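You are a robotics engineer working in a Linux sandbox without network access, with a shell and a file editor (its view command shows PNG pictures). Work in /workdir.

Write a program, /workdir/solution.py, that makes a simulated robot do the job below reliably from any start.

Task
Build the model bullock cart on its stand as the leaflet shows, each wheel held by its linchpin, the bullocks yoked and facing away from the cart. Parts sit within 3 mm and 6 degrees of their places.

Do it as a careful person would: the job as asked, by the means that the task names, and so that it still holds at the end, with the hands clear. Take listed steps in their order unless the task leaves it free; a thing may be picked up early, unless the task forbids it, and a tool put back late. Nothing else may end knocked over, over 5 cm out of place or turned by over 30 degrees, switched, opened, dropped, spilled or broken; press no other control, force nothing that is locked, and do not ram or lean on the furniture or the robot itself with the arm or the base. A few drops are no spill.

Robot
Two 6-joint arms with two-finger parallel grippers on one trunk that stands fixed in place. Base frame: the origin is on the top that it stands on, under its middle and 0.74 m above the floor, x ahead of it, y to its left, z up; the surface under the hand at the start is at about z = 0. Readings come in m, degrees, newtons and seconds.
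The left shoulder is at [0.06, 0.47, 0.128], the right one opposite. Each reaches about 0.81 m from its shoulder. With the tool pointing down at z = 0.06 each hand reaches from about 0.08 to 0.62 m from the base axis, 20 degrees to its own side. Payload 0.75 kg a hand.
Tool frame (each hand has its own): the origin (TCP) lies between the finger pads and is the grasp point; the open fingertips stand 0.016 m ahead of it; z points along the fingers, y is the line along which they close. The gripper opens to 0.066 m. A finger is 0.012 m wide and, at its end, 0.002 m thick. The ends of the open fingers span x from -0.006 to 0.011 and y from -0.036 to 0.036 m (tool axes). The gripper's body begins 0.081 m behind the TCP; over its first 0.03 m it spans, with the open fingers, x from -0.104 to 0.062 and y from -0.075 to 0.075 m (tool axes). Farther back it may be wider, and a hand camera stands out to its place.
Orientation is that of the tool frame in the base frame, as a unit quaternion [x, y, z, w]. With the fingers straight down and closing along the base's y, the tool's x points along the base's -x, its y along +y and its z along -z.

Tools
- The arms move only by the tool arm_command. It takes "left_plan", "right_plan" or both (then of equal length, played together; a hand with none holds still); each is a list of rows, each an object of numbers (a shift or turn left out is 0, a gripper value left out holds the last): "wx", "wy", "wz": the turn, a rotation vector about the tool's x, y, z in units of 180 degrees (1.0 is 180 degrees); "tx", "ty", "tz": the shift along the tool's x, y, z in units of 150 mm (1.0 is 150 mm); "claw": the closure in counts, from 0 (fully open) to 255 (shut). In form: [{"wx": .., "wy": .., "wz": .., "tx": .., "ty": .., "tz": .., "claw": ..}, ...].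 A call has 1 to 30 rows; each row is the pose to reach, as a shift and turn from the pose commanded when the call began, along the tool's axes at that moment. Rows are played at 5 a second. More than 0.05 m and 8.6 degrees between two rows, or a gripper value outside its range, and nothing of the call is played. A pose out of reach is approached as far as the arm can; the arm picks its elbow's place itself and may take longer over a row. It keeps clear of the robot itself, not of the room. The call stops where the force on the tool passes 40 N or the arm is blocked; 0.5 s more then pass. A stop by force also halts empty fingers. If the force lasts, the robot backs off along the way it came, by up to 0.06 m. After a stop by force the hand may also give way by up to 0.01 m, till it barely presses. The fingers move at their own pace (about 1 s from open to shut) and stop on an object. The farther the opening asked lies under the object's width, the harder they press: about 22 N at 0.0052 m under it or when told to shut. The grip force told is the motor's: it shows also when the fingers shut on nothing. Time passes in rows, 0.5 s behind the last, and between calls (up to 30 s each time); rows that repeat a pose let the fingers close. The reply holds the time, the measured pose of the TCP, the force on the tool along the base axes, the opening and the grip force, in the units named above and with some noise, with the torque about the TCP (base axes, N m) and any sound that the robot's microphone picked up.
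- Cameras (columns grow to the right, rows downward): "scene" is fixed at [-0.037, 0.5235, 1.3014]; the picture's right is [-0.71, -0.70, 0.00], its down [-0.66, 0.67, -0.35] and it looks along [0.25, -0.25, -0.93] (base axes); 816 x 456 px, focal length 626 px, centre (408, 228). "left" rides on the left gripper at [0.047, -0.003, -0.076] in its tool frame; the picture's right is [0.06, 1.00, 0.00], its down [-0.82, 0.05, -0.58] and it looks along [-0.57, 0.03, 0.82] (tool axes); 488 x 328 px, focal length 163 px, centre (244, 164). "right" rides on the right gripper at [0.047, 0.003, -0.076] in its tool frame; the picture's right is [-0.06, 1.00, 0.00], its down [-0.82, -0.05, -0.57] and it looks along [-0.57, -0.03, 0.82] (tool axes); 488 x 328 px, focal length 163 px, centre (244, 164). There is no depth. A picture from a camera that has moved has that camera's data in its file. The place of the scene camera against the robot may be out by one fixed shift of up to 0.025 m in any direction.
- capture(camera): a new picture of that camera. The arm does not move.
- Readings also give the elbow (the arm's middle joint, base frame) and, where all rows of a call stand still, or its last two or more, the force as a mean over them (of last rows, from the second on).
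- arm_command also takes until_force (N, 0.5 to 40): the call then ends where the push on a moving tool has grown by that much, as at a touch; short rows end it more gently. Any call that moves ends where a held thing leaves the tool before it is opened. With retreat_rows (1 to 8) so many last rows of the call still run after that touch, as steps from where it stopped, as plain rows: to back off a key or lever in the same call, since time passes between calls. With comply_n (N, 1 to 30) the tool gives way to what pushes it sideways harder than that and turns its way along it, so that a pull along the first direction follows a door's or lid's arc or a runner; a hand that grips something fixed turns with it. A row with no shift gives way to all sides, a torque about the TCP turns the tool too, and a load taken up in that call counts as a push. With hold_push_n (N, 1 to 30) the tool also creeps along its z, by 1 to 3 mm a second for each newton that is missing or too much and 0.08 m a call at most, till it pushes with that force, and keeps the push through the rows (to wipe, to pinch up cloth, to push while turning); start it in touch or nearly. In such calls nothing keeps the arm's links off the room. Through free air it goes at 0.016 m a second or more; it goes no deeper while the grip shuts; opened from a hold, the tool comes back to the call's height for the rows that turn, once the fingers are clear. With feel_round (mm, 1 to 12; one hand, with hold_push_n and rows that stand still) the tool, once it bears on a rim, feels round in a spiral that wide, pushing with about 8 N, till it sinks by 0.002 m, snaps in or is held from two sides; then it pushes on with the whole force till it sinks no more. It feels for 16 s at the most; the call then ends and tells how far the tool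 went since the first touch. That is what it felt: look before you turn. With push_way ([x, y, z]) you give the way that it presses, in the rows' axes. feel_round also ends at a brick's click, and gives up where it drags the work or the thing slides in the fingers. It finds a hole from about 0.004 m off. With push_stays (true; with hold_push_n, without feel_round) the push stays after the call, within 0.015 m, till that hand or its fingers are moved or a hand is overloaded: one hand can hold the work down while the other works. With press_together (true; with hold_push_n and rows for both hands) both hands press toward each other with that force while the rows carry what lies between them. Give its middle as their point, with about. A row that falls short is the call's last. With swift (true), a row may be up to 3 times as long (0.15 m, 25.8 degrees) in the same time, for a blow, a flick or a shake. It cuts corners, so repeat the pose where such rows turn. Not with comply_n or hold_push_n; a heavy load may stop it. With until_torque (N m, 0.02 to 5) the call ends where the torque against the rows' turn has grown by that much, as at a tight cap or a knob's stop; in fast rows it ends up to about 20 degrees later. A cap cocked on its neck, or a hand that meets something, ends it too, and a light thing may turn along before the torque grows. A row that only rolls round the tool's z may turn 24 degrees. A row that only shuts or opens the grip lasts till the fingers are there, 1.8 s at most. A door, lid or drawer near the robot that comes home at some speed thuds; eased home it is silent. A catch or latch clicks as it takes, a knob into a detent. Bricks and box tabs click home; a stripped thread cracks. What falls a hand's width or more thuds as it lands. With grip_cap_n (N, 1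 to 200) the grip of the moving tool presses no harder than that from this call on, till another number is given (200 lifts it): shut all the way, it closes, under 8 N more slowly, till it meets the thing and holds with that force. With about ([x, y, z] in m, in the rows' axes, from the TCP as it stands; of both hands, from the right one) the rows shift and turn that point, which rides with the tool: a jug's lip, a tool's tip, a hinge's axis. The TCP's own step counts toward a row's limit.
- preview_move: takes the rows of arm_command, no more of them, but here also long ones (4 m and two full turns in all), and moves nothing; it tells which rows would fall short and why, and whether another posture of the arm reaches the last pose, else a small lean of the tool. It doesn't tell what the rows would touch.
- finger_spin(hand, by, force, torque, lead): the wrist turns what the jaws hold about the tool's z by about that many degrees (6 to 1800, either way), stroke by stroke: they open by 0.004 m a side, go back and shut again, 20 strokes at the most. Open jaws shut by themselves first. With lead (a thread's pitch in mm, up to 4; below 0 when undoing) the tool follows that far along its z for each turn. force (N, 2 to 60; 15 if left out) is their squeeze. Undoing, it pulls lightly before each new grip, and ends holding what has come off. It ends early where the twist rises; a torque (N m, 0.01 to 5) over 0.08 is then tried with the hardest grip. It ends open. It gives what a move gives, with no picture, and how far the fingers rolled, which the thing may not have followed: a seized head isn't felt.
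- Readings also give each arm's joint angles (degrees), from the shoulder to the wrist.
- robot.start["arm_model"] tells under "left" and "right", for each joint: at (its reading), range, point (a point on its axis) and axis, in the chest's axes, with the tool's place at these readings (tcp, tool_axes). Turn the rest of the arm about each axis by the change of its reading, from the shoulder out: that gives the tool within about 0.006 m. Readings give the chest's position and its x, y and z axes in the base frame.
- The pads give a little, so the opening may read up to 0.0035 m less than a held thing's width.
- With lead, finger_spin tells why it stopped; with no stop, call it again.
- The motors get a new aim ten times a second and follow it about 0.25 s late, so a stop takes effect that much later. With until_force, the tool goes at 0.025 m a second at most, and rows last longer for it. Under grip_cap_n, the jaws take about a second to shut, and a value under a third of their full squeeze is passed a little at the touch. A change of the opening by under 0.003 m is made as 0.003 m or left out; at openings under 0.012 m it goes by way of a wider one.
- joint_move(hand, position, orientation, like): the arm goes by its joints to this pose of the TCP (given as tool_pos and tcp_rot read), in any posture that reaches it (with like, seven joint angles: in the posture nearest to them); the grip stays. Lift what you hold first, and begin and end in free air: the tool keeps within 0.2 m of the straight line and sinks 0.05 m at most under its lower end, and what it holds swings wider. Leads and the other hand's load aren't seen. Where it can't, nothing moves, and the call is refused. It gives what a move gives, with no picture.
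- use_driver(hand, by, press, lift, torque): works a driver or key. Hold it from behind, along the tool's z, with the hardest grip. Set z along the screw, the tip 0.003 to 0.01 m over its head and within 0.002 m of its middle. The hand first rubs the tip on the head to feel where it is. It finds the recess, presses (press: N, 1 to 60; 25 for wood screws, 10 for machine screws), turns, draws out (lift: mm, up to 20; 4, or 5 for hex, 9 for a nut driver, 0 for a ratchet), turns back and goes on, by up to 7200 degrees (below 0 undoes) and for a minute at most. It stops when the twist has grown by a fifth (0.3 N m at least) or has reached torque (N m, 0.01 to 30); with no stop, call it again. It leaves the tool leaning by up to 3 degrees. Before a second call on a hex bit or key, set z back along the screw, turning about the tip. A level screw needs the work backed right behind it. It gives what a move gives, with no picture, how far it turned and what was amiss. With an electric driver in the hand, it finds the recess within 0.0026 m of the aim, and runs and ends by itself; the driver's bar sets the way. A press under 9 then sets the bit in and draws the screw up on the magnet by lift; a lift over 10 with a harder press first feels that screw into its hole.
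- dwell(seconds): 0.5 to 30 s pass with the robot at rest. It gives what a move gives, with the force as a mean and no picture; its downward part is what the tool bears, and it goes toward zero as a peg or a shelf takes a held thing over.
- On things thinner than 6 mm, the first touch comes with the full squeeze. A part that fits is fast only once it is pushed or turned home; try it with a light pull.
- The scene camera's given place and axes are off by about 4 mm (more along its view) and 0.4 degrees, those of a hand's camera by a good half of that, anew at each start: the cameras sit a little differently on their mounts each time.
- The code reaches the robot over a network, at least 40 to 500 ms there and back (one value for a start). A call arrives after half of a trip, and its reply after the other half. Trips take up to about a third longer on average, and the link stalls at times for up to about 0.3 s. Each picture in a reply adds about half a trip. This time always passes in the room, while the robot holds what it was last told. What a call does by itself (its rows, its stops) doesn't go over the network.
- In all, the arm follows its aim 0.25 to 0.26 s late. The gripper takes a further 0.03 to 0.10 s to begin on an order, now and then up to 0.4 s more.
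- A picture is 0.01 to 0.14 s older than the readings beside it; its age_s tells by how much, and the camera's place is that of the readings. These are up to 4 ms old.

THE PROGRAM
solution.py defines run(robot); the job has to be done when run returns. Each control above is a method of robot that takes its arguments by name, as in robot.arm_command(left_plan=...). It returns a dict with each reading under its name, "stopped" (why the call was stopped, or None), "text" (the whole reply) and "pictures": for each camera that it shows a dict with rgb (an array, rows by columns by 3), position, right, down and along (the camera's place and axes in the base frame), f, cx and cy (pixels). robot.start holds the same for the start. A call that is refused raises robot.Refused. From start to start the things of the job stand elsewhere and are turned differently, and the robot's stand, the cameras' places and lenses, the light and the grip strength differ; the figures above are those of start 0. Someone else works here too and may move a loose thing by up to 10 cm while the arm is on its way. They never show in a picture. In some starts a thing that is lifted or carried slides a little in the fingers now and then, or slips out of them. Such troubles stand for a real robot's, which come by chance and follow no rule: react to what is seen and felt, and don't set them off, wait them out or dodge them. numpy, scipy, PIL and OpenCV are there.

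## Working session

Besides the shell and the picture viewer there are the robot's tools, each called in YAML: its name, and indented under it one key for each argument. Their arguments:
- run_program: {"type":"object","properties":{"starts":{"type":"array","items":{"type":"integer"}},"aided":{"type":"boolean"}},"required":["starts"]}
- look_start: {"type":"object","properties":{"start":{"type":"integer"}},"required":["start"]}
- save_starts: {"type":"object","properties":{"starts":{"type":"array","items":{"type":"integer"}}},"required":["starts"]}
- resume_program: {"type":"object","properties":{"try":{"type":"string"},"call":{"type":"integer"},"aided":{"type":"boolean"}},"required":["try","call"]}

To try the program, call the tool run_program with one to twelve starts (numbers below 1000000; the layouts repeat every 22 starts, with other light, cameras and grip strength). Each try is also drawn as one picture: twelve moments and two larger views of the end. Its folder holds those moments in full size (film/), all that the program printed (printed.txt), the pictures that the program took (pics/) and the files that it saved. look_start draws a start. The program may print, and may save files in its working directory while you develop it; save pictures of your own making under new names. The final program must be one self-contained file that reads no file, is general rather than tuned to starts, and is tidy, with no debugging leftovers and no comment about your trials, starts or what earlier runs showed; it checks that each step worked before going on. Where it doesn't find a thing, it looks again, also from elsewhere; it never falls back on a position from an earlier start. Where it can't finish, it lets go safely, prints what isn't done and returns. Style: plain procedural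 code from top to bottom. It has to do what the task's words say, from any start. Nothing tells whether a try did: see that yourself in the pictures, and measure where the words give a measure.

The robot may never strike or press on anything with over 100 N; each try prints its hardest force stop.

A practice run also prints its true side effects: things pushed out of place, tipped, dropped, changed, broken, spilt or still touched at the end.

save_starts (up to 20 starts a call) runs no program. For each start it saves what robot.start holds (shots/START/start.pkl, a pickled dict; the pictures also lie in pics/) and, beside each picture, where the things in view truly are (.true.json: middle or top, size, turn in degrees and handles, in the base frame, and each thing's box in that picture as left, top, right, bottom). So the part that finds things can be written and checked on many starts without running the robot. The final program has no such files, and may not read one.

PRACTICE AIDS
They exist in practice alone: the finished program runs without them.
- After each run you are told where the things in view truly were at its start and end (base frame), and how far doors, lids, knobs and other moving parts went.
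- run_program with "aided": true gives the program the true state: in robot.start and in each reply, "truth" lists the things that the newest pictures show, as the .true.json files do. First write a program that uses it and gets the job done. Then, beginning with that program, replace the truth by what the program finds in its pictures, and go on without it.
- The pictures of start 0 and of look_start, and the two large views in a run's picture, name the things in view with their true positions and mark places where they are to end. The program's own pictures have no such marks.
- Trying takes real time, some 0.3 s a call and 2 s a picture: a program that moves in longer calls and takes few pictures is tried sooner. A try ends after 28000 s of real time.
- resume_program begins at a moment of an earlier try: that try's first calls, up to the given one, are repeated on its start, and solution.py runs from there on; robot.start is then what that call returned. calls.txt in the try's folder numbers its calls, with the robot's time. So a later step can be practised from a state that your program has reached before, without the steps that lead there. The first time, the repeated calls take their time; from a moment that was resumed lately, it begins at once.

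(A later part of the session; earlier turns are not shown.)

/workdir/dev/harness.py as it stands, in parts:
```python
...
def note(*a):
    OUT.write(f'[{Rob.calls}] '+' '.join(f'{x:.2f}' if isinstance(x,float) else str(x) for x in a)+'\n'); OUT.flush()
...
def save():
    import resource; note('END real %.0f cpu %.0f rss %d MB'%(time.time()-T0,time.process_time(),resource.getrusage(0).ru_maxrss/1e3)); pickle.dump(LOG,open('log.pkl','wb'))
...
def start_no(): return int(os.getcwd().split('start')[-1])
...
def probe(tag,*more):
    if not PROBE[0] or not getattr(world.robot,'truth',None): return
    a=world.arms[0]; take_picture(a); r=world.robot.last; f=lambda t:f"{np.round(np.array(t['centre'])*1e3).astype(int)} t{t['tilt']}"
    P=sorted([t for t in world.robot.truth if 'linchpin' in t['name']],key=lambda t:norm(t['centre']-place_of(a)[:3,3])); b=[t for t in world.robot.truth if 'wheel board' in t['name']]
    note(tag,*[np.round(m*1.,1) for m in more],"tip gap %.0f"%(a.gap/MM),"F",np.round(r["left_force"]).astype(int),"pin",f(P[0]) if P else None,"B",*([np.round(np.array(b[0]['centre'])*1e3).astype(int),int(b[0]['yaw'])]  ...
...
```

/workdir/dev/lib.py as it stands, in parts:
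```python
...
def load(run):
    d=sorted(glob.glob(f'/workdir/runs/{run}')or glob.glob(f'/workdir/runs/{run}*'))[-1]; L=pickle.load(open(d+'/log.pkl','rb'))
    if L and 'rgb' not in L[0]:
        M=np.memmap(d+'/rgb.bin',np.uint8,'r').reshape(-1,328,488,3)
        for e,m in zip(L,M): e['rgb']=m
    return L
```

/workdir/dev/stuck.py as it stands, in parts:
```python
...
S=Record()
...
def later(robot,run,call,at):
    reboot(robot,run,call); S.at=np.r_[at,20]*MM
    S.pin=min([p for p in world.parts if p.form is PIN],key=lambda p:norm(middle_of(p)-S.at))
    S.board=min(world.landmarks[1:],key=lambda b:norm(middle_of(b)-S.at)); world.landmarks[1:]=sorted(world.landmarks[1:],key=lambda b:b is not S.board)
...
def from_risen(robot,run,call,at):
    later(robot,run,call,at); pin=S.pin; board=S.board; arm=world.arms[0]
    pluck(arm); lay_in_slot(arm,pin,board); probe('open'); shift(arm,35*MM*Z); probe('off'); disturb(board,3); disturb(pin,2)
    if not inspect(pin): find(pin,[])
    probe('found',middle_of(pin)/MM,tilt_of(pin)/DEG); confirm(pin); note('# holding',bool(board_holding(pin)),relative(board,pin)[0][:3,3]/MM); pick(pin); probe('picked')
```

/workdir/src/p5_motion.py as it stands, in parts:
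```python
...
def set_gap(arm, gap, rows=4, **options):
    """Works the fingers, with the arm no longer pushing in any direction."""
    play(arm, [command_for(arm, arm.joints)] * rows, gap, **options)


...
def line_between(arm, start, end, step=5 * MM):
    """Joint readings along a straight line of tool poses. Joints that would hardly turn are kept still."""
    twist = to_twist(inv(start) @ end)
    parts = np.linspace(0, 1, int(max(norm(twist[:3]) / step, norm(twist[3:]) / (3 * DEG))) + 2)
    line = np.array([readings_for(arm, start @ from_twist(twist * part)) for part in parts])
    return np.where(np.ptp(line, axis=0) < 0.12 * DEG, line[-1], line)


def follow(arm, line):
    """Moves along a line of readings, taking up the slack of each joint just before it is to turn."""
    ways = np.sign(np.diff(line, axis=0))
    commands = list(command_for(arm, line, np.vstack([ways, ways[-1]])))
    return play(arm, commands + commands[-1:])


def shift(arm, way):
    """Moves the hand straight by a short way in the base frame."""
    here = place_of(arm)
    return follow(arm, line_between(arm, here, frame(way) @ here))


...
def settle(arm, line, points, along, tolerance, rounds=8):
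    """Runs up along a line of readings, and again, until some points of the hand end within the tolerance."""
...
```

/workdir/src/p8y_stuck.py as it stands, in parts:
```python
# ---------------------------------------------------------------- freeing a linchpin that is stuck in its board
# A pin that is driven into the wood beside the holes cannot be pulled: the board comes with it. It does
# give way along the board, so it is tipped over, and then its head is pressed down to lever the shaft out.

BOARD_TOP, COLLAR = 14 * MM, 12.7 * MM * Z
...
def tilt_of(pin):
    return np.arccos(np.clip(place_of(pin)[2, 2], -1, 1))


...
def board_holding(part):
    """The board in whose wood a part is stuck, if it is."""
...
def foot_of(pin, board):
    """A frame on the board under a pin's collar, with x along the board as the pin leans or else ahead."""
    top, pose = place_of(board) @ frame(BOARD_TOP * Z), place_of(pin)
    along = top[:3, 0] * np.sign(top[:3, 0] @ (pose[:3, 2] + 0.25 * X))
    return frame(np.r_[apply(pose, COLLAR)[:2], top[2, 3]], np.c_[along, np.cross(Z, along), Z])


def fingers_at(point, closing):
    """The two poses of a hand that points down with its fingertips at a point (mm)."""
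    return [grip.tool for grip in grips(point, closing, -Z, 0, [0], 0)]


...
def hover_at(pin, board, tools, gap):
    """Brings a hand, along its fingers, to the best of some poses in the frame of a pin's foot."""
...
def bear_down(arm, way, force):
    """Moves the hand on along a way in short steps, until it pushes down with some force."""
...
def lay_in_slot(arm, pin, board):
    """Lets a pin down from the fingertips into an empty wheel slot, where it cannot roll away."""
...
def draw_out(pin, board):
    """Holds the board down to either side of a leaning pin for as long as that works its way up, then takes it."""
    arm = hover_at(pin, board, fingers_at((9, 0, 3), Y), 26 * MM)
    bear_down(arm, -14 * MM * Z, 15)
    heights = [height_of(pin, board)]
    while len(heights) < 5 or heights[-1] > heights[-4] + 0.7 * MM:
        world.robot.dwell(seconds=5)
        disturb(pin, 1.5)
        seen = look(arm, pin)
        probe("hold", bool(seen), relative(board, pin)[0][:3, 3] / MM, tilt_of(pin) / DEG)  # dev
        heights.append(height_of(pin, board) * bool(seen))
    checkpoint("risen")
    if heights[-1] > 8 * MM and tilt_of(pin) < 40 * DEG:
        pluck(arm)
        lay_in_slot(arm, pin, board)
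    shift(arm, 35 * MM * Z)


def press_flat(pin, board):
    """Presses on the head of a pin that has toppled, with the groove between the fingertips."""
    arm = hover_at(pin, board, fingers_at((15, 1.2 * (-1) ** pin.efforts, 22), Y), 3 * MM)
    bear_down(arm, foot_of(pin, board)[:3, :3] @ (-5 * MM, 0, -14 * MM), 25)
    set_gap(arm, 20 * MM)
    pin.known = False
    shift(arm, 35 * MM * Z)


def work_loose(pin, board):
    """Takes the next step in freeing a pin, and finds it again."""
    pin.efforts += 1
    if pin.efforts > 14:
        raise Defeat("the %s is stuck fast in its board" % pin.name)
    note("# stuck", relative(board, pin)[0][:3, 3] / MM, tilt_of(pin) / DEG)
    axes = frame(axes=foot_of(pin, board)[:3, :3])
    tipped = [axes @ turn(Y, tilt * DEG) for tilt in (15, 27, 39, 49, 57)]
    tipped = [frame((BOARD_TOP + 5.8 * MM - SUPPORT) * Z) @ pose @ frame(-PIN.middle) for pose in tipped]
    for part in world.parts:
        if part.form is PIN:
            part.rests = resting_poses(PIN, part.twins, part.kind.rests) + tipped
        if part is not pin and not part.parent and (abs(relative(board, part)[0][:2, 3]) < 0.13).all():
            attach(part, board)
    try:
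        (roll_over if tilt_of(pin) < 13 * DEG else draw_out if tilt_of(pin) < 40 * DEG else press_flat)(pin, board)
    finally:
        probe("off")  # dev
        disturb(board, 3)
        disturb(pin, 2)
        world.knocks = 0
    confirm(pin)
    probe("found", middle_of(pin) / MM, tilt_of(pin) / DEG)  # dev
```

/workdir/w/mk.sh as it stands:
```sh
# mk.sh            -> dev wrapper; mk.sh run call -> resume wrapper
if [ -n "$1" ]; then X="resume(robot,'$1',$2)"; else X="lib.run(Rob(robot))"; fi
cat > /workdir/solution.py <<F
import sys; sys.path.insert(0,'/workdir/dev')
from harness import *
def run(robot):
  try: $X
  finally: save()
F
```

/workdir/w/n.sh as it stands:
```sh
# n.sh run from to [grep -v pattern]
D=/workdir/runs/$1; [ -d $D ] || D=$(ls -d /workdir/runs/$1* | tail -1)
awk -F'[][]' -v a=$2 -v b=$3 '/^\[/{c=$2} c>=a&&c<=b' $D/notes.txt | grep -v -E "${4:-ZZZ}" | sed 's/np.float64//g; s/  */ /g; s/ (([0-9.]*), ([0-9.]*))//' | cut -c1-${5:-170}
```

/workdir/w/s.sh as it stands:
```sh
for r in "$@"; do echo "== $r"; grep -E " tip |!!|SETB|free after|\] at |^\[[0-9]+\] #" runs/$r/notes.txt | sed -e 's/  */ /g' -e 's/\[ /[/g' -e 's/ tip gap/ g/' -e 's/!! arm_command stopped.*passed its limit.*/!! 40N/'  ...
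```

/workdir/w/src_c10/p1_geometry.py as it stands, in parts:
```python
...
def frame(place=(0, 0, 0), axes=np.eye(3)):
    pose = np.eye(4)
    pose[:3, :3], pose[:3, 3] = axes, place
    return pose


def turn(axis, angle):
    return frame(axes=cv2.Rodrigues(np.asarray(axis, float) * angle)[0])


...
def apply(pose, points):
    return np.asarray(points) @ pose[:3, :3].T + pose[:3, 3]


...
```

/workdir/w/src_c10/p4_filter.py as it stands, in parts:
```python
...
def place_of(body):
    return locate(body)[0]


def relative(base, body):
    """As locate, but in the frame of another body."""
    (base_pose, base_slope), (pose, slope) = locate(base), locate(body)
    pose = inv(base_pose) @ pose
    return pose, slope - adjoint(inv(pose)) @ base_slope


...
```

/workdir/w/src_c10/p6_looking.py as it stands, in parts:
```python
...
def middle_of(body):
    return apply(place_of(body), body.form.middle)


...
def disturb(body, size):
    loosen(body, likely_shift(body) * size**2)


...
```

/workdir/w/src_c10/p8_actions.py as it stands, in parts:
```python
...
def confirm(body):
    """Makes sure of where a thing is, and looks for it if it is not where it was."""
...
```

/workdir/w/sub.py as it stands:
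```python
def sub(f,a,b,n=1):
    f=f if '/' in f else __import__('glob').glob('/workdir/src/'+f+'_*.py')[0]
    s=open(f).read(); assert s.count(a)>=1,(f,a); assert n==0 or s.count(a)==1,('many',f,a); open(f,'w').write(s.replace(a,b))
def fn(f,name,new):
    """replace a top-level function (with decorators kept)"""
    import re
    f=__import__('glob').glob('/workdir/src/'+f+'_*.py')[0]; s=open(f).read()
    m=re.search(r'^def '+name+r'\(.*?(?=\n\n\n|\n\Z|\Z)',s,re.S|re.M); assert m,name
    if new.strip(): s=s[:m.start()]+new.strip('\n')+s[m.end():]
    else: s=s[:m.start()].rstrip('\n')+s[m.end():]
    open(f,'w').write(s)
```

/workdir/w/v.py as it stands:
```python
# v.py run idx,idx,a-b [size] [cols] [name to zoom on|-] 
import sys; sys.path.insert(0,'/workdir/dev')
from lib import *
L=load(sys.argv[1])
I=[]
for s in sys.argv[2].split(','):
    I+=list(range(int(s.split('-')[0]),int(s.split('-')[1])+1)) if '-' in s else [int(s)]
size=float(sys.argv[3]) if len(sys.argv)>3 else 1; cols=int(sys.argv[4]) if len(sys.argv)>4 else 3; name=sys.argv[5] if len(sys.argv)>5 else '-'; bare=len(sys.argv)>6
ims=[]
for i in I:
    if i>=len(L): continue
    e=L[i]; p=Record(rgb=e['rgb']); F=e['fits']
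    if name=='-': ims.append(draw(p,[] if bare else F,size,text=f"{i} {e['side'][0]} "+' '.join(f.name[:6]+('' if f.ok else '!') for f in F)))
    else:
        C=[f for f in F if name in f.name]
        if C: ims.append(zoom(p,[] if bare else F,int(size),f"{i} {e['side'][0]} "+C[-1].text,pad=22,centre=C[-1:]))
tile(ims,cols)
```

```bash
cd /workdir; grep -n "CHECKPOINT.*risen" runs/095_start{23,39,52}/notes.txt; sh w/s.sh 095_start23 095_start52 | grep -v "hover\|at grip" | cut -c1-110 | grep -v hold; python3 - <<'E'
import sys; sys.path.insert(0,'w')
from sub import *
fn('p8y','pluck','''
def creep(arm, *tools):
    """Moves very slowly through some poses. Gives the upward force on the hand at the end."""
    for tool in tools:
        follow(arm, line_between(arm, place_of(arm), tool, 0.13 * MM))
        probe("creep")  # dev
    return arm.push


def pluck(arm, pin, board, unladen):
    """Pinches a pin that has nearly come out and rocks it upward. The weight tells whether the board stays behind."""
    set_gap(arm, arm.gap, 2)
    set_gap(arm, 0)
    probe("shut")  # dev
    foot, start = foot_of(pin, board) @ frame(-3 * MM * X), place_of(arm)
    raised = [frame(height * MM * Z) @ start for height in (2.5, 3, 6, 9)]
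    creep(arm, raised[0], foot @ turn(Y, -14 * DEG) @ inv(foot) @ raised[0], raised[1])
    if creep(arm, raised[2]) + creep(arm, raised[3]) > 2 * unladen - 4.5:
        shift(arm, 25 * MM * Z)
        lay_in_slot(arm, pin, board)
    else:
        creep(arm, raised[0])
        set_gap(arm, 15 * MM)
''')
sub('p8y','''        pluck(arm)
        lay_in_slot(arm, pin, board)
''','''        pluck(arm, pin, board, unladen)
''')
sub('p8y','''    bear_down(arm, -14 * MM * Z, 15)
''','''    unladen = np.mean([creep(arm, frame(2 * MM * Z) @ place_of(arm)) for _ in range(3)][1:])
    bear_down(arm, -20 * MM * Z, 15)
''')
sub('p8y','''    set_gap(arm, 20 * MM)
    pin.known = False
''','''    set_gap(arm, 20 * MM)
''')
sub('p8y','''        disturb(pin, 2)
        world.knocks = 0
''','''        pin.known, world.knocks = False, 0
''')
sub('p8y','pin.efforts > 14','pin.efforts > 25')
E
cat >> dev/stuck.py <<'E'
def from_risen(robot,run,call,at):
    later(robot,run,call,at); pin=S.pin; board=S.board; arm=world.arms[0]
    pluck(arm,pin,board,-7); probe('open'); shift(arm,35*MM*Z); probe('off'); disturb(board,3); pin.known=False; confirm(pin)
    probe('found',middle_of(pin)/MM,tilt_of(pin)/DEG); confirm(pin); note('# holding',bool(board_holding(pin)),relative(board,pin)[0][:3,3]/MM,tilt_of(pin)/DEG)
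E
cat > solution.py <<'E'
import sys; sys.path.insert(0,'/workdir/dev')
from stuck import *
def run(robot):
  n=start_no()
  try: from_risen(robot,*{1:('093_start1',188,(220,528)),17:('091_start17',237,(212,527)),8:('090_start8',180,(317,524)),39:('095_start39',185,(214,531))}[n])
  finally: save()
E
```

```text
runs/095_start23/notes.txt:146:[190] CHECKPOINT 190 risen real 566
runs/095_start39/notes.txt:137:[185] CHECKPOINT 185 risen real 598
runs/095_start52/notes.txt:198:[237] CHECKPOINT 237 risen real 620
== 095_start23
[127] # stuck [-129.9 77.86 3.86] 0.20
[137] off g 21 F [-2 0 0] pin [214 512 20] t13 B [347 441 7] -87
[140] found [216. 510.3 20.4] 10.30 g 21 F [2 0 4] pin [214 512 20] t13 B [347 441 7] -87
[142] # stuck [-131.66 78.7 1.59] 10.81
[152] off g 21 F [1 0 -1] pin [218 523 20] t26 B [347 447 7] -89
[155] found [219.3 519.1 21.1] 25.40 g 21 F [10 0 -5] pin [218 522 20] t27 B [347 447 7] -89
[157] # stuck [-136.16 78. 3.73] 25.85
[169] down g 26 F [-4 -1 19] pin [218 523 21] t27 B [347 447 7] -89
[193] shut g 8 F [-1 0 0] pin [221 524 28] t17 B [348 445 7] -90
[195] up g 8 F [1 1 -8] pin [220 524 31] t4 B [346 442 8] -92
[197] up g 6 F [2 0 -8] pin [221 524 34] t2 B [346 442 7] -92
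[199] up g 6 F [1 0 -7] pin [220 524 37] t2 B [346 442 7] -92
[208] over g 6 F [2 0 5] pin [402 442 43] t1 B [346 442 7] -92
[210] lowered g 6 F [1 0 4] pin [402 442 34] t1 B [346 442 7] -92
[213] off g 15 F [1 0 -7] pin [418 440 16] t73 B [346 442 7] -92
[220] found [417.6 437.9 18. ] 89.50 g 15 F [2 0 5] pin [418 440 16] t73 B [346 442 7] -92
== 095_start52
[188] # stuck [-26.48 78.65 0.05] 0.37
[199] off g 21 F [2 0 0] pin [312 526 20] t21 B [339 448 7] -90
[202] found [327.3 522.8 15.1] 8.10 g 21 F [12 3 -2] pin [312 526 20] t21 B [339 448 7] -90
[204] # stuck [-29.45 78.01 0.54] 13.94
[216] down g 25 F [-1 0 16] pin [313 526 21] t18 B [339 448 7] -90
[240] shut g 6 F [5 0 2] pin [313 526 31] t1 B [339 448 7] -90
[242] up g 6 F [2 1 -7] pin [314 526 34] t2 B [339 448 7] -90
[244] up g 6 F [2 0 -8] pin [314 526 37] t2 B [339 448 7] -90
[246] up g 6 F [1 0 -8] pin [314 526 39] t2 B [339 448 7] -90
[253] over g 6 F [3 0 4] pin [389 449 44] t3 B [339 448 7] -90
[255] lowered g 6 F [2 0 6] pin [389 449 35] t3 B [339 448 7] -90
[258] off g 15 F [0 0 -7] pin [407 448 17] t90 B [339 448 7] -90
[265] found [419.2 443.2 17.6] 89.60 g 15 F [11 1 -2] pin [407 448 17] t90 B [339 448 7] -90
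```

resume_program:
  try: "095_start39"
  call: 185
  aided: true

```text
start 39: the program ran to its end; ended at 420 s after 38 calls; force stops 0; side effects: none; picture: runs/096_start39/film.png
truly, at the start (base frame, m): cart stand middle [0.333, 0.206, 0.04], turned -90.0 degrees; cart wheel middle [0.373, 0.515, 0.044], turned -3.0 degrees; brass linchpin middle [0.206, 0.532, 0.02], turned -178.0 degrees; cart side rail middle [0.4, -0.084, 0.026], turned -93.0 degrees; cart wheel middle [0.369, 0.44, 0.044], turned -3.0 degrees; brass linchpin middle [0.245, 0.397, 0.02], turned 134.0 degrees; cart side rail middle [0.397, -0.139, 0.026], turned -93.0 degrees; white toy bullock middle [0.354, 0.361, 0.047], turned -93.0 degrees; black toy bullock middle [0.402, -0.024, 0.047], turned -93.0 degrees; cart bed middle [0.341, 0.045, 0.035], turned -93.0 degrees; cart yoke middle [0.25, -0.08, 0.027], turned -93.0 degrees; green peg doll middle [0.363, 0.65, 0.021], turned -80.0 degrees; cart body board middle [0.332, -0.035, 0.011], turned -93.0 degrees; cart leaflet middle [0.603, 0.253, 0.133], turned -89.0 degrees; green cloth middle [0.388, -0.278, 0.024], its own corners [[0.388, -0.267, 0.001], [0.304, -0.326, 0.002], [0.439, -0.246, 0.033], [0.515, -0.295, 0.001]], 17% lying open; cart wheel board middle [0.309, 0.444, 0.007], turned -94.0 degrees
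truly, at the end (base frame, m): cart stand middle [0.333, 0.206, 0.04], turned -90.0 degrees; cart wheel middle [0.398, 0.251, 0.057], turned -180.0 degrees; brass linchpin middle [0.384, 0.424, 0.018], turned 108.0 degrees; cart side rail middle [0.4, -0.084, 0.026], turned -93.0 degrees; cart wheel middle [0.398, 0.163, 0.057], turned -180.0 degrees; brass linchpin middle [0.249, 0.397, 0.02], turned -70.0 degrees; cart side rail middle [0.397, -0.139, 0.026], turned -93.0 degrees; white toy bullock middle [0.348, 0.35, 0.047], turned -98.0 degrees; black toy bullock middle [0.402, -0.024, 0.047], turned -93.0 degrees; cart bed middle [0.341, 0.045, 0.035], turned -93.0 degrees; cart yoke middle [0.25, -0.08, 0.027], turned -93.0 degrees; green peg doll middle [0.363, 0.65, 0.021], turned -80.0 degrees; cart wheel board middle [0.31, 0.435, 0.007], turned -98.0 degrees; yellow plug middle [0.259, -0.434, 0.02], turned -90.0 degrees; yellow plug middle [0.259, -0.392, 0.02], turned -90.0 degrees; green plug middle [0.259, -0.476, 0.02], turned -90.0 degrees
[214] looking for left linchpin
```

```bash
cd /workdir; sh w/s.sh 096_start39 | grep -v hover
```

```text
== 096_start39
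[188] shut g 8 F [0 0 0] pin [215 531 28] t17 B [312 441 7] -95
[190] creep g 8 F [3 2 -7] pin [215 532 31] t2 B [310 436 8] -98
[193] creep g 6 F [6 3 0] pin [212 531 35] t10 B [310 435 7] -98
[196] creep g 6 F [-6 -1 -2] pin [218 531 34] t5 B [310 435 7] -98
[198] creep g 6 F [1 0 -7] pin [219 532 37] t5 B [310 435 7] -98
[200] creep g 6 F [4 1 -4] pin [218 531 40] t4 B [310 435 7] -98
[208] over g 6 F [1 0 4] pin [367 429 44] t5 B [310 435 7] -98
[210] lowered g 6 F [1 -1 5] pin [368 428 33] t4 B [310 435 7] -98
[212] open g 15 F [4 -1 -2] pin [368 427 22] t8 B [310 435 7] -98
[214] off g 15 F [0 -1 -7] pin [384 424 18] t81 B [310 435 7] -98
[221] found [383.5 425.6 19.8] 89.20 g 15 F [2 0 5] pin [384 424 18] t81 B [310 435 7] -98
[223] # holding False [57.52 -6.67 19.02] 88.63
```

```bash
cd /workdir; python3 - <<'E'
import sys; sys.path.insert(0,'w')
from sub import *
fn('p8y','creep','''
def creep(arm, height):
    """Raises the hand very slowly. Gives the upward force on it at the end."""
    follow(arm, line_between(arm, place_of(arm), frame(height * Z) @ place_of(arm), 0.12 * MM))
    probe("creep")  # dev
    return arm.push
''')
fn('p8y','pluck','''
def pluck(arm, pin, board, unladen):
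    """Pinches a pin that has nearly come out and pulls on it. The weight tells whether the board stays behind."""
    set_gap(arm, arm.gap, 2)
    set_gap(arm, 0)
    probe("shut", unladen)  # dev
    start = place_of(arm)
    if np.mean([creep(arm, 3 * MM) for _ in range(3)][1:]) > unladen - 2.2:
        shift(arm, 25 * MM * Z)
        lay_in_slot(arm, pin, board)
    else:
        follow(arm, line_between(arm, place_of(arm), start, 0.3 * MM))
        set_gap(arm, 15 * MM)
''')
sub('p8y','''    unladen = np.mean([creep(arm, frame(2 * MM * Z) @ place_of(arm)) for _ in range(3)][1:])
    bear_down(arm, -20 * MM * Z, 15)
''','''    unladen = np.mean([creep(arm, 3 * MM) for _ in range(3)][1:])
    settle(arm, line_between(arm, frame(15 * MM * Z) @ low, low), FINGERTIPS, 0.8, 0.7 * MM, 4)
    bear_down(arm, -14 * MM * Z, 15)
''')
sub('p8y','''    arm = hover_at(pin, board, fingers_at((9, 0, 3), Y), 26 * MM)
''','''    arm = hover_at(pin, board, fingers_at((9, 0, 3), Y), 26 * MM)
    low = place_of(arm)
''')
sub('p8y','''# A pin that is driven into the wood beside the holes cannot be pulled: the board comes with it. It does
# give way along the board, so it is tipped over, and then its head is pressed down to lever the shaft out.
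''','''# A pin that is driven into the wood beside the holes cannot be pulled: the board comes with it. It does give way
# along the board, so it is tipped first. Then it either works its way up while the board is held down, and can be
# plucked, or it topples further, and can be pressed flat.
''')
E
sed -n '/^def draw_out/,/^def press_flat/p' src/p8y_stuck.py; sh w/n.sh 095_start58 128 160 settle 230 | tail -40
```

```text
def draw_out(pin, board):
    """Holds the board down to either side of a leaning pin for as long as that works its way up, then takes it."""
    arm = hover_at(pin, board, fingers_at((9, 0, 3), Y), 26 * MM)
    low = place_of(arm)
    unladen = np.mean([creep(arm, 3 * MM) for _ in range(3)][1:])
    settle(arm, line_between(arm, frame(15 * MM * Z) @ low, low), FINGERTIPS, 0.8, 0.7 * MM, 4)
    bear_down(arm, -14 * MM * Z, 15)
    heights = [height_of(pin, board)]
    while len(heights) < 5 or heights[-1] > heights[-4] + 0.7 * MM:
        world.robot.dwell(seconds=5)
        disturb(pin, 1.5)
        seen = look(arm, pin)
        probe("hold", bool(seen), relative(board, pin)[0][:3, 3] / MM, tilt_of(pin) / DEG)  # dev
        heights.append(height_of(pin, board) * bool(seen))
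    checkpoint("risen")
    if heights[-1] > 8 * MM and tilt_of(pin) < 40 * DEG:
        pluck(arm, pin, board, unladen)
    shift(arm, 35 * MM * Z)


def press_flat(pin, board):
[132] pic58 l left linchpin n70 s0.73 m0.58 e1.1 x0 
[132] plan left linchpin left w 11.50 [-0. -0.94 -0.34] 100 5.01 1 [ 0.25 -0.25 -0.94]
[135] pic59 l left linchpin n75 s0.80 m0.74 e2.4 x0 
[137] pic60 l left linchpin n80 s0.79 m0.73 e2.6 x1 
[140] pic61 l left linchpin n93 s0.84 m0.75 e3.0 x5 WIDE 
[141] !! arm_command stopped in row 14 (left hand): the force on the tool passed its limit at 44 N (the readings are from after the stop); the commanded pose is now the measured one t: 257.7 left joints allow a turn about the tool
[143] the left arm was stopped near its goal
[143] CHECKPOINT 143 left linchpin real 556
[143] views left left linchpin 30 30 23.26
[145] pic62 l left linchpin n69 s0.69 m0.56 e1.0 x9 
[150] plan left linchpin left w 11.50 [ 0.07 -0.87 -0.49] 73 8.65 2 [ 0.3 -0.38 -0.87]
[153] pic63 l left linchpin n67 s0.88 m0.82 e2.9 x2 
[154] !! arm_command None t: 280.1 left hand out of reach, approached as far as the arm can: row 1 (row 1: the arm would meet the robot's body; short by 0.004 m and 1.0 degrees) left joints allow a turn about the tool's z of: [220
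[156] the left arm was stopped near its goal
[156] CHECKPOINT 156 left linchpin real 571
[156] views left left linchpin 29 29 22.91
[158] pic64 l left linchpin n69 s0.77 m0.64 e1.6 x0 
[158] plan left linchpin left w 11.50 [-0. -0.94 -0.34] 99 6.39 1 [ 0.26 -0.26 -0.93]
```

```bash
cd /workdir; export OMP_NUM_THREADS=1; python3 - <<'E'
import sys; sys.path.insert(0,'w')
from sub import *
sub('p8y','''    low = place_of(arm)
''','')
sub('p8y','''    settle(arm, line_between(arm, frame(15 * MM * Z) @ low, low), FINGERTIPS, 0.8, 0.7 * MM, 4)
    bear_down(arm, -14 * MM * Z, 15)
''','''    shift(arm, -8 * MM * Z)
    bear_down(arm, -14 * MM * Z, 15)
''')
E
sh w/n.sh 095_start58 132 175 XXX 200 | grep -v pic | head -40; python3 w/v.py 095_start58 58-63 1 3
```

```text
[132] plan left linchpin left w 11.50 [-0. -0.94 -0.34] 100 5.01 1 [ 0.25 -0.25 -0.94]
[136] settle 0 0.99 [-0.13 -0.04 -0.03 -0.13 0.1 -0.05] [-1. 1. 1. -1. -1. 1.]
[138] settle 0 1.22 [ 0.08 -0.3 0.36 0.08 -0.34 0.04] [-1. 1. 1. -1. -1. 1.]
[139] settle 1 0.61 [ 0.05 -0.14 0.03 0.06 0.16 -0.19] [-1. 1. 1. -1. -1. 1.]
[141] !! arm_command stopped in row 14 (left hand): the force on the tool passed its limit at 44 N (the readings are from after the stop); the commanded pose is now the measured one t: 257.7 left join
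[143] the left arm was stopped near its goal
[143] CHECKPOINT 143 left linchpin real 556
[143] views left left linchpin 30 30 23.26
[150] plan left linchpin left w 11.50 [ 0.07 -0.87 -0.49] 73 8.65 2 [ 0.3 -0.38 -0.87]
[154] !! arm_command None t: 280.1 left hand out of reach, approached as far as the arm can: row 1 (row 1: the arm would meet the robot's body; short by 0.004 m and 1.0 degrees) left joints allow a tu
[156] the left arm was stopped near its goal
[156] CHECKPOINT 156 left linchpin real 571
[156] views left left linchpin 29 29 22.91
[158] plan left linchpin left w 11.50 [-0. -0.94 -0.34] 99 6.39 1 [ 0.26 -0.26 -0.93]
[162] settle 0 1.79 [-0.25 -0.36 0.32 0.17 -0.09 -0.52] [-1. 1. 1. -1. -1. 1.]
[163] settle 1 1.62 [ 0.18 0.47 -0.24 -0.2 -0.09 0.62] [-1. 1. 1. -1. -1. 1.]
[164] settle 2 0.33 [-0.11 -0.05 0.07 0.01 -0.21 -0.34] [-1. 1. 1. -1. -1. 1.]
[166] settle 0 0.80 [ 0.04 -0.16 -0.05 -0.01 0.09 0.08] [-1. 1. 1. -1. -1. 1.]
[167] settle 1 0.65 [ 0.18 -0.06 -0.07 -0.07 0.33 0.4 ] [-0. 1. 1. -1. -1. 1.]
[168] at grip [-0.01 0.12 -0.62 -0.17 0.19 -0.13]
[169] gap 10.70 11.50
[171] SLID left linchpin [ 1.14 1.43 -0.87 -0.8 0.03 1.57] [-0.37 0.01 0.93]
[171] lifted [-0.67 0.92 0.39 0.28 0.44 -1.88] 10.70
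[171] CHECKPOINT 171 left linchpin real 585
[171] held 4.05 7.71
[171] seat left 4.05 [ 0.48 0.81 -0.35]
[174] views right left linchpin 45 45 16.35
```

View /workdir/w/a.png

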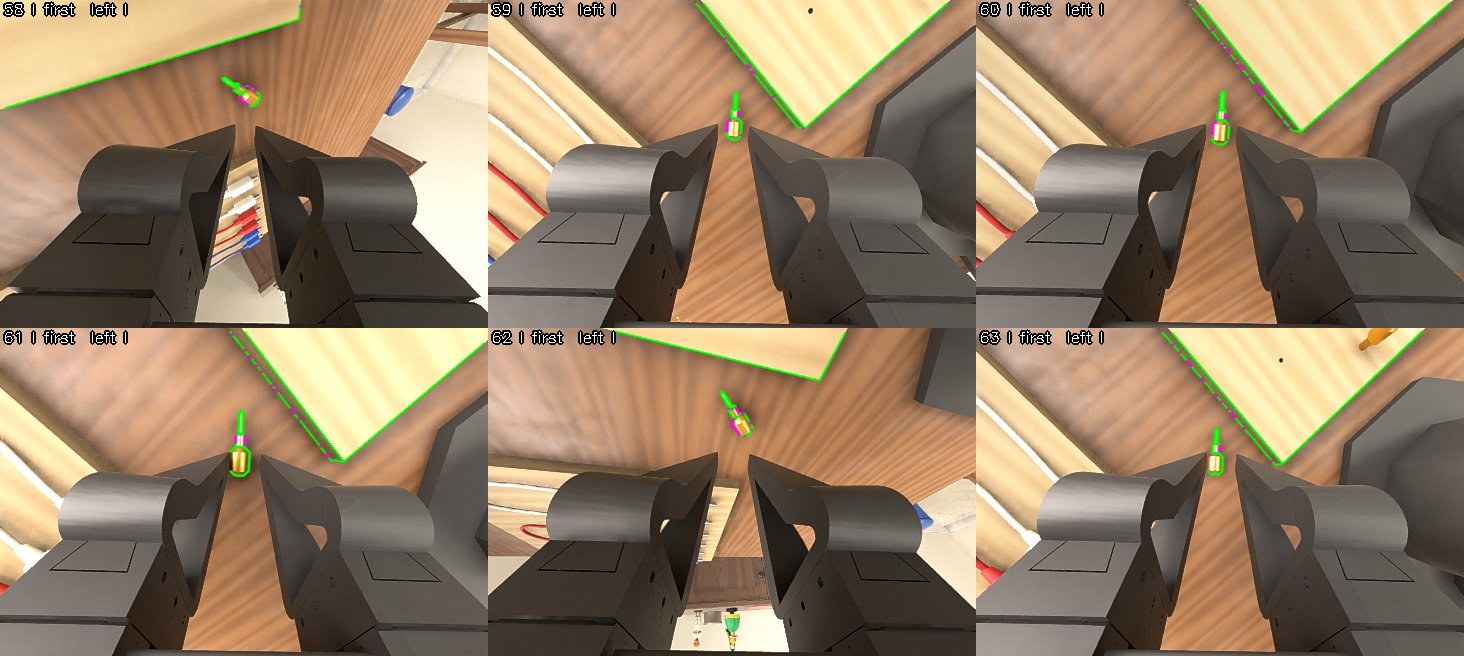

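```bash
cd /workdir; export OMP_NUM_THREADS=1; grep -n "def log_fit" -A14 dev/harness.py; grep -n "def load" -A6 dev/lib.py; grep -E "^ *(14[01]|13[89])" runs/095_start58/calls.txt | cut -c1-200; grep "^\[141\]" runs/095_start58/notes.txt | cut -c1-900; grep -n "def hand_balls" -B12 -A12 src/p2_shapes.py
```

```text
45:def log_fit(p,body,fit,good,extra=0):
46-    if fit: fit.extra=extra
47-    if not hasattr(p,'n'): return
48-    if fit:
49-        LOG[p.n]['fits'].append(Record(name=body.name,uv=fit.edges.uv.astype(np.float32),good=fit.edges.good,ok=good,text=f'{body.name} n{fit.count} s{fit.support:.2f} m{fit.merit:.2f} e{fit.evidence:.1f} x{getattr(fit,"surprise",0):.0f}'+(' WIDE' if np.any(getattr(fit,'extra',0)) else ''),pose=fit.pose))
50-        if (body not in world.landmarks and not getattr(body,'done',0) and not body.side) or (not good and fit.count>60) or (good and np.any(fit.extra)): note(f' pic{p.n}',p.arm.side[0],LOG[p.n]['fits'][-1].text,'' if good else 'REJECT')
51-    elif body not in world.landmarks and not getattr(body,'done',0) and not body.side: note(f' pic{p.n}',p.arm.side[0],body.name,'not in view')
52-def save():
53-    import resource; note('END real %.0f cpu %.0f rss %d MB'%(time.time()-T0,time.process_time(),resource.getrusage(0).ru_maxrss/1e3)); pickle.dump(LOG,open('log.pkl','wb'))
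54-lib.note=note; lib.log_fit=log_fit; lib.take_picture=take_picture
55-def Rz(d): return turn(Z,d*DEG)
56-def truth_pose(t):
57-    n=t['name']; c=np.array(t['centre']); y=t.get('yaw',0); up=t.get('tilt',0)<45; f=t.get('foot_top_z',[0])[0]
58-    at=lambda R,mid:frame(c-R[:3,:3]@np.array(mid)*MM)@R
59-    if n=='cart stand': return frame(c*[1,1,0])@Rz(y-90)
34:def load(run):
35-    d=sorted(glob.glob(f'/workdir/runs/{run}')or glob.glob(f'/workdir/runs/{run}*'))[-1]; L=pickle.load(open(d+'/log.pkl','rb'))
36-    if L and 'rgb' not in L[0]:
37-        M=np.memmap(d+'/rgb.bin',np.uint8,'r').reshape(-1,328,488,3)
38-        for e,m in zip(L,M): e['rgb']=m
39-    return L
138 250.5 s arm_command
139 253.8 s arm_command
140 253.9 s capture
141 257.7 s arm_command
[141] !! arm_command stopped in row 14 (left hand): the force on the tool passed its limit at 44 N (the readings are from after the stop); the commanded pose is now the measured one t: 257.7 left joints allow a turn about the tool's z of: [230.0, -120.0] stops so far: 1, the hardest at 44 N stopped in row 14 (left hand): the force on the tool passed its limit at 44 N (the readings are from after the stop); the commanded pose is now the measured one
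94-def balls(solids, spacing, radius):
95-    """Balls (x, y, z, radius) in metres that cover some solids."""
96-    points = np.vstack([surface_points(rings, spacing) for rings in solids])
97-    return np.c_[points, np.full(len(points), radius)] * MM
98-
99-
100-FINGER_BALLS = np.vstack([balls([np.array([finger_ring(TIP[2]), finger_ring(0)])], 3, 0),
101-                          balls([np.array([finger_ring(0), finger_ring(-25)])], 5, 1.5), balls(FINGER_ROOT, 12, 5)])
102-PALM_BALLS = balls(PALM + [CAMERA_BOX], 20, 10)
103-BASE_BALLS = balls([lathe([(105, 0), (105, 7)]), lathe([(75, 7), (75, 80)]), lathe([(50, 80), (50, 180)])], 7, 0)
104-
105-
106:def hand_balls(gap):
107-    finger = FINGER_BALLS + (0, gap / 2, 0, 0)
108-    return np.vstack([finger, finger * (1, -1, 1, 1), PALM_BALLS])
109-
110-
111-def skin(form):
112-    """Balls that cover a shape, closer together on its small solids and along its sharp edges."""
113-    sharp = form.kind == CREASE
114-    lines = [np.linspace(a, b, int(norm(a - b) / (2 * MM)), endpoint=False)
115-             for a, b in zip(form.starts[sharp], form.ends[sharp])]
116-    faces = [balls([solid.rings / MM], np.clip(solid.radius / MM / 12, 2.5, 7), 0) for solid in form.solids]
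117-    return np.vstack(faces + [np.c_[line, np.zeros(len(line))] for line in lines])
```

```bash
cd /workdir; export OMP_NUM_THREADS=1; python3 - <<'E'
import sys; sys.path.insert(0,'dev')
from lib import *
L=load('095_start58'); print(L[61].keys())
for i in (58,59,60,61,62,63,64,65,66,67):
    F={f.name:f for f in L[i]['fits']}
    b=[f for n,f in F.items() if 'board' in n]; p=[f for n,f in F.items() if 'linch' in n]
    if b and p:
        rel=inv(b[0].pose)@p[0].pose; print(i,(apply(rel,np.array([0,0,.029]))/MM).round(1),rel[:3,2].round(2),'cam',(inv(b[0].pose)[:3,3]/MM).round(1),p[0].text,b[0].text)
E
grep -h "!! arm_command stopped.*passed its limit" runs/035_*/notes.txt runs/039*/notes.txt 2>/dev/null | cut -c1-120; ls runs | grep -c .; ls -d runs/03[0-9]* | sed 's/_.*//' | uniq -c
```

```text
dict_keys(['call', 'side', 'f', 'centre', 'state', 'fits', 'truth', 'rgb'])
58 [-102.2  172.     6.4] [-0.69  0.72 -0.01] cam [-39.1 106.3 119. ] left linchpin n70 s0.73 m0.58 e1.1 x0 first board n129 s0.99 m0.92 e5.6 x2
59 [-102.1  172.3    6.2] [-0.69  0.73 -0.01] cam [-94.4 169.4 147.6] left linchpin n75 s0.80 m0.74 e2.4 x0 first board n200 s0.96 m0.82 e5.0 x1
60 [-102.   172.3    6.2] [-0.69  0.73 -0.01] cam [-93.6 168.1 130.4] left linchpin n80 s0.79 m0.73 e2.6 x1 first board n192 s0.88 m0.80 e4.8 x1
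61 [-99.6 174.3   5.3] [-0.7   0.72 -0.01] cam [-94.2 168.1 108. ] left linchpin n93 s0.84 m0.75 e3.0 x5 WIDE first board n194 s0.90 m0.80 e4.7 x1
62 [-102.8  171.1    4.5] [-0.69  0.72  0.01] cam [-72.9 107.7 125.6] left linchpin n69 s0.69 m0.56 e1.0 x9 first board n106 s1.00 m0.95 e5.2 x1
63 [-102.5  170.2    5.9] [-0.69  0.72 -0.01] cam [-100.2  181.7  144.1] left linchpin n67 s0.88 m0.82 e2.9 x2 first board n203 s0.91 m0.79 e4.7 x0
64 [-102.5  169.8    5.6] [-0.7   0.71 -0.03] cam [-51.  107.2 129.5] left linchpin n69 s0.77 m0.64 e1.6 x0 first board n99 s1.00 m0.94 e4.9 x1
65 [-102.7  170.2    5. ] [-0.7   0.71 -0.02] cam [-95.1 168.9 143.9] left linchpin n70 s0.73 m0.68 e2.0 x1 first board n199 s0.90 m0.80 e4.9 x1
66 [-102.8  170.3    5. ] [-0.7   0.71 -0.02] cam [-95.6 167.4 128.7] left linchpin n82 s0.81 m0.72 e2.5 x0 first board n209 s0.95 m0.84 e5.3 x2
67 [-102.6  170.2    5. ] [-0.7   0.72 -0.02] cam [-96.9 167.  107.2] left linchpin n102 s0.78 m0.68 e2.5 x1 first board n188 s0.85 m0.78 e4.5 x0
[147] !! arm_command stopped in row 13 (left hand): the force on the tool passed its limit at 40 N (the readings are fro
159
      2 runs/030
      2 runs/031
      4 runs/032
      3 runs/033
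      4 runs/034
      8 runs/035
      1 runs/036
      1 runs/037
      8 runs/038
      4 runs/039
```

```bash
cd /workdir; sh w/mk.sh; rm -rf w/src_c11; cp -r src w/src_c11; python3 w/build.py w/out.py; wc w/out.py; awk 'length>120' w/out.py | head; python3 -m pyflakes w/out.py 2>&1 | head; cat w/head.txt 2>/dev/null || cat src/head.txt
```

```text
unused []
2391 lines
  2390  14549 110788 w/out.py
python3.13: No module named pyflakes
"""Builds the model bullock cart on its stand, in the leaflet's order.

The hands' cameras find the things by fitting their shapes to the edges in the pictures, and one filter keeps the
poses of the things and the errors of the arms. Each part is taken, passed to the other hand if need be, measured in
the fingers, aimed at its seat by sight, put in and looked at again. A step that fails is tried anew.
"""
```

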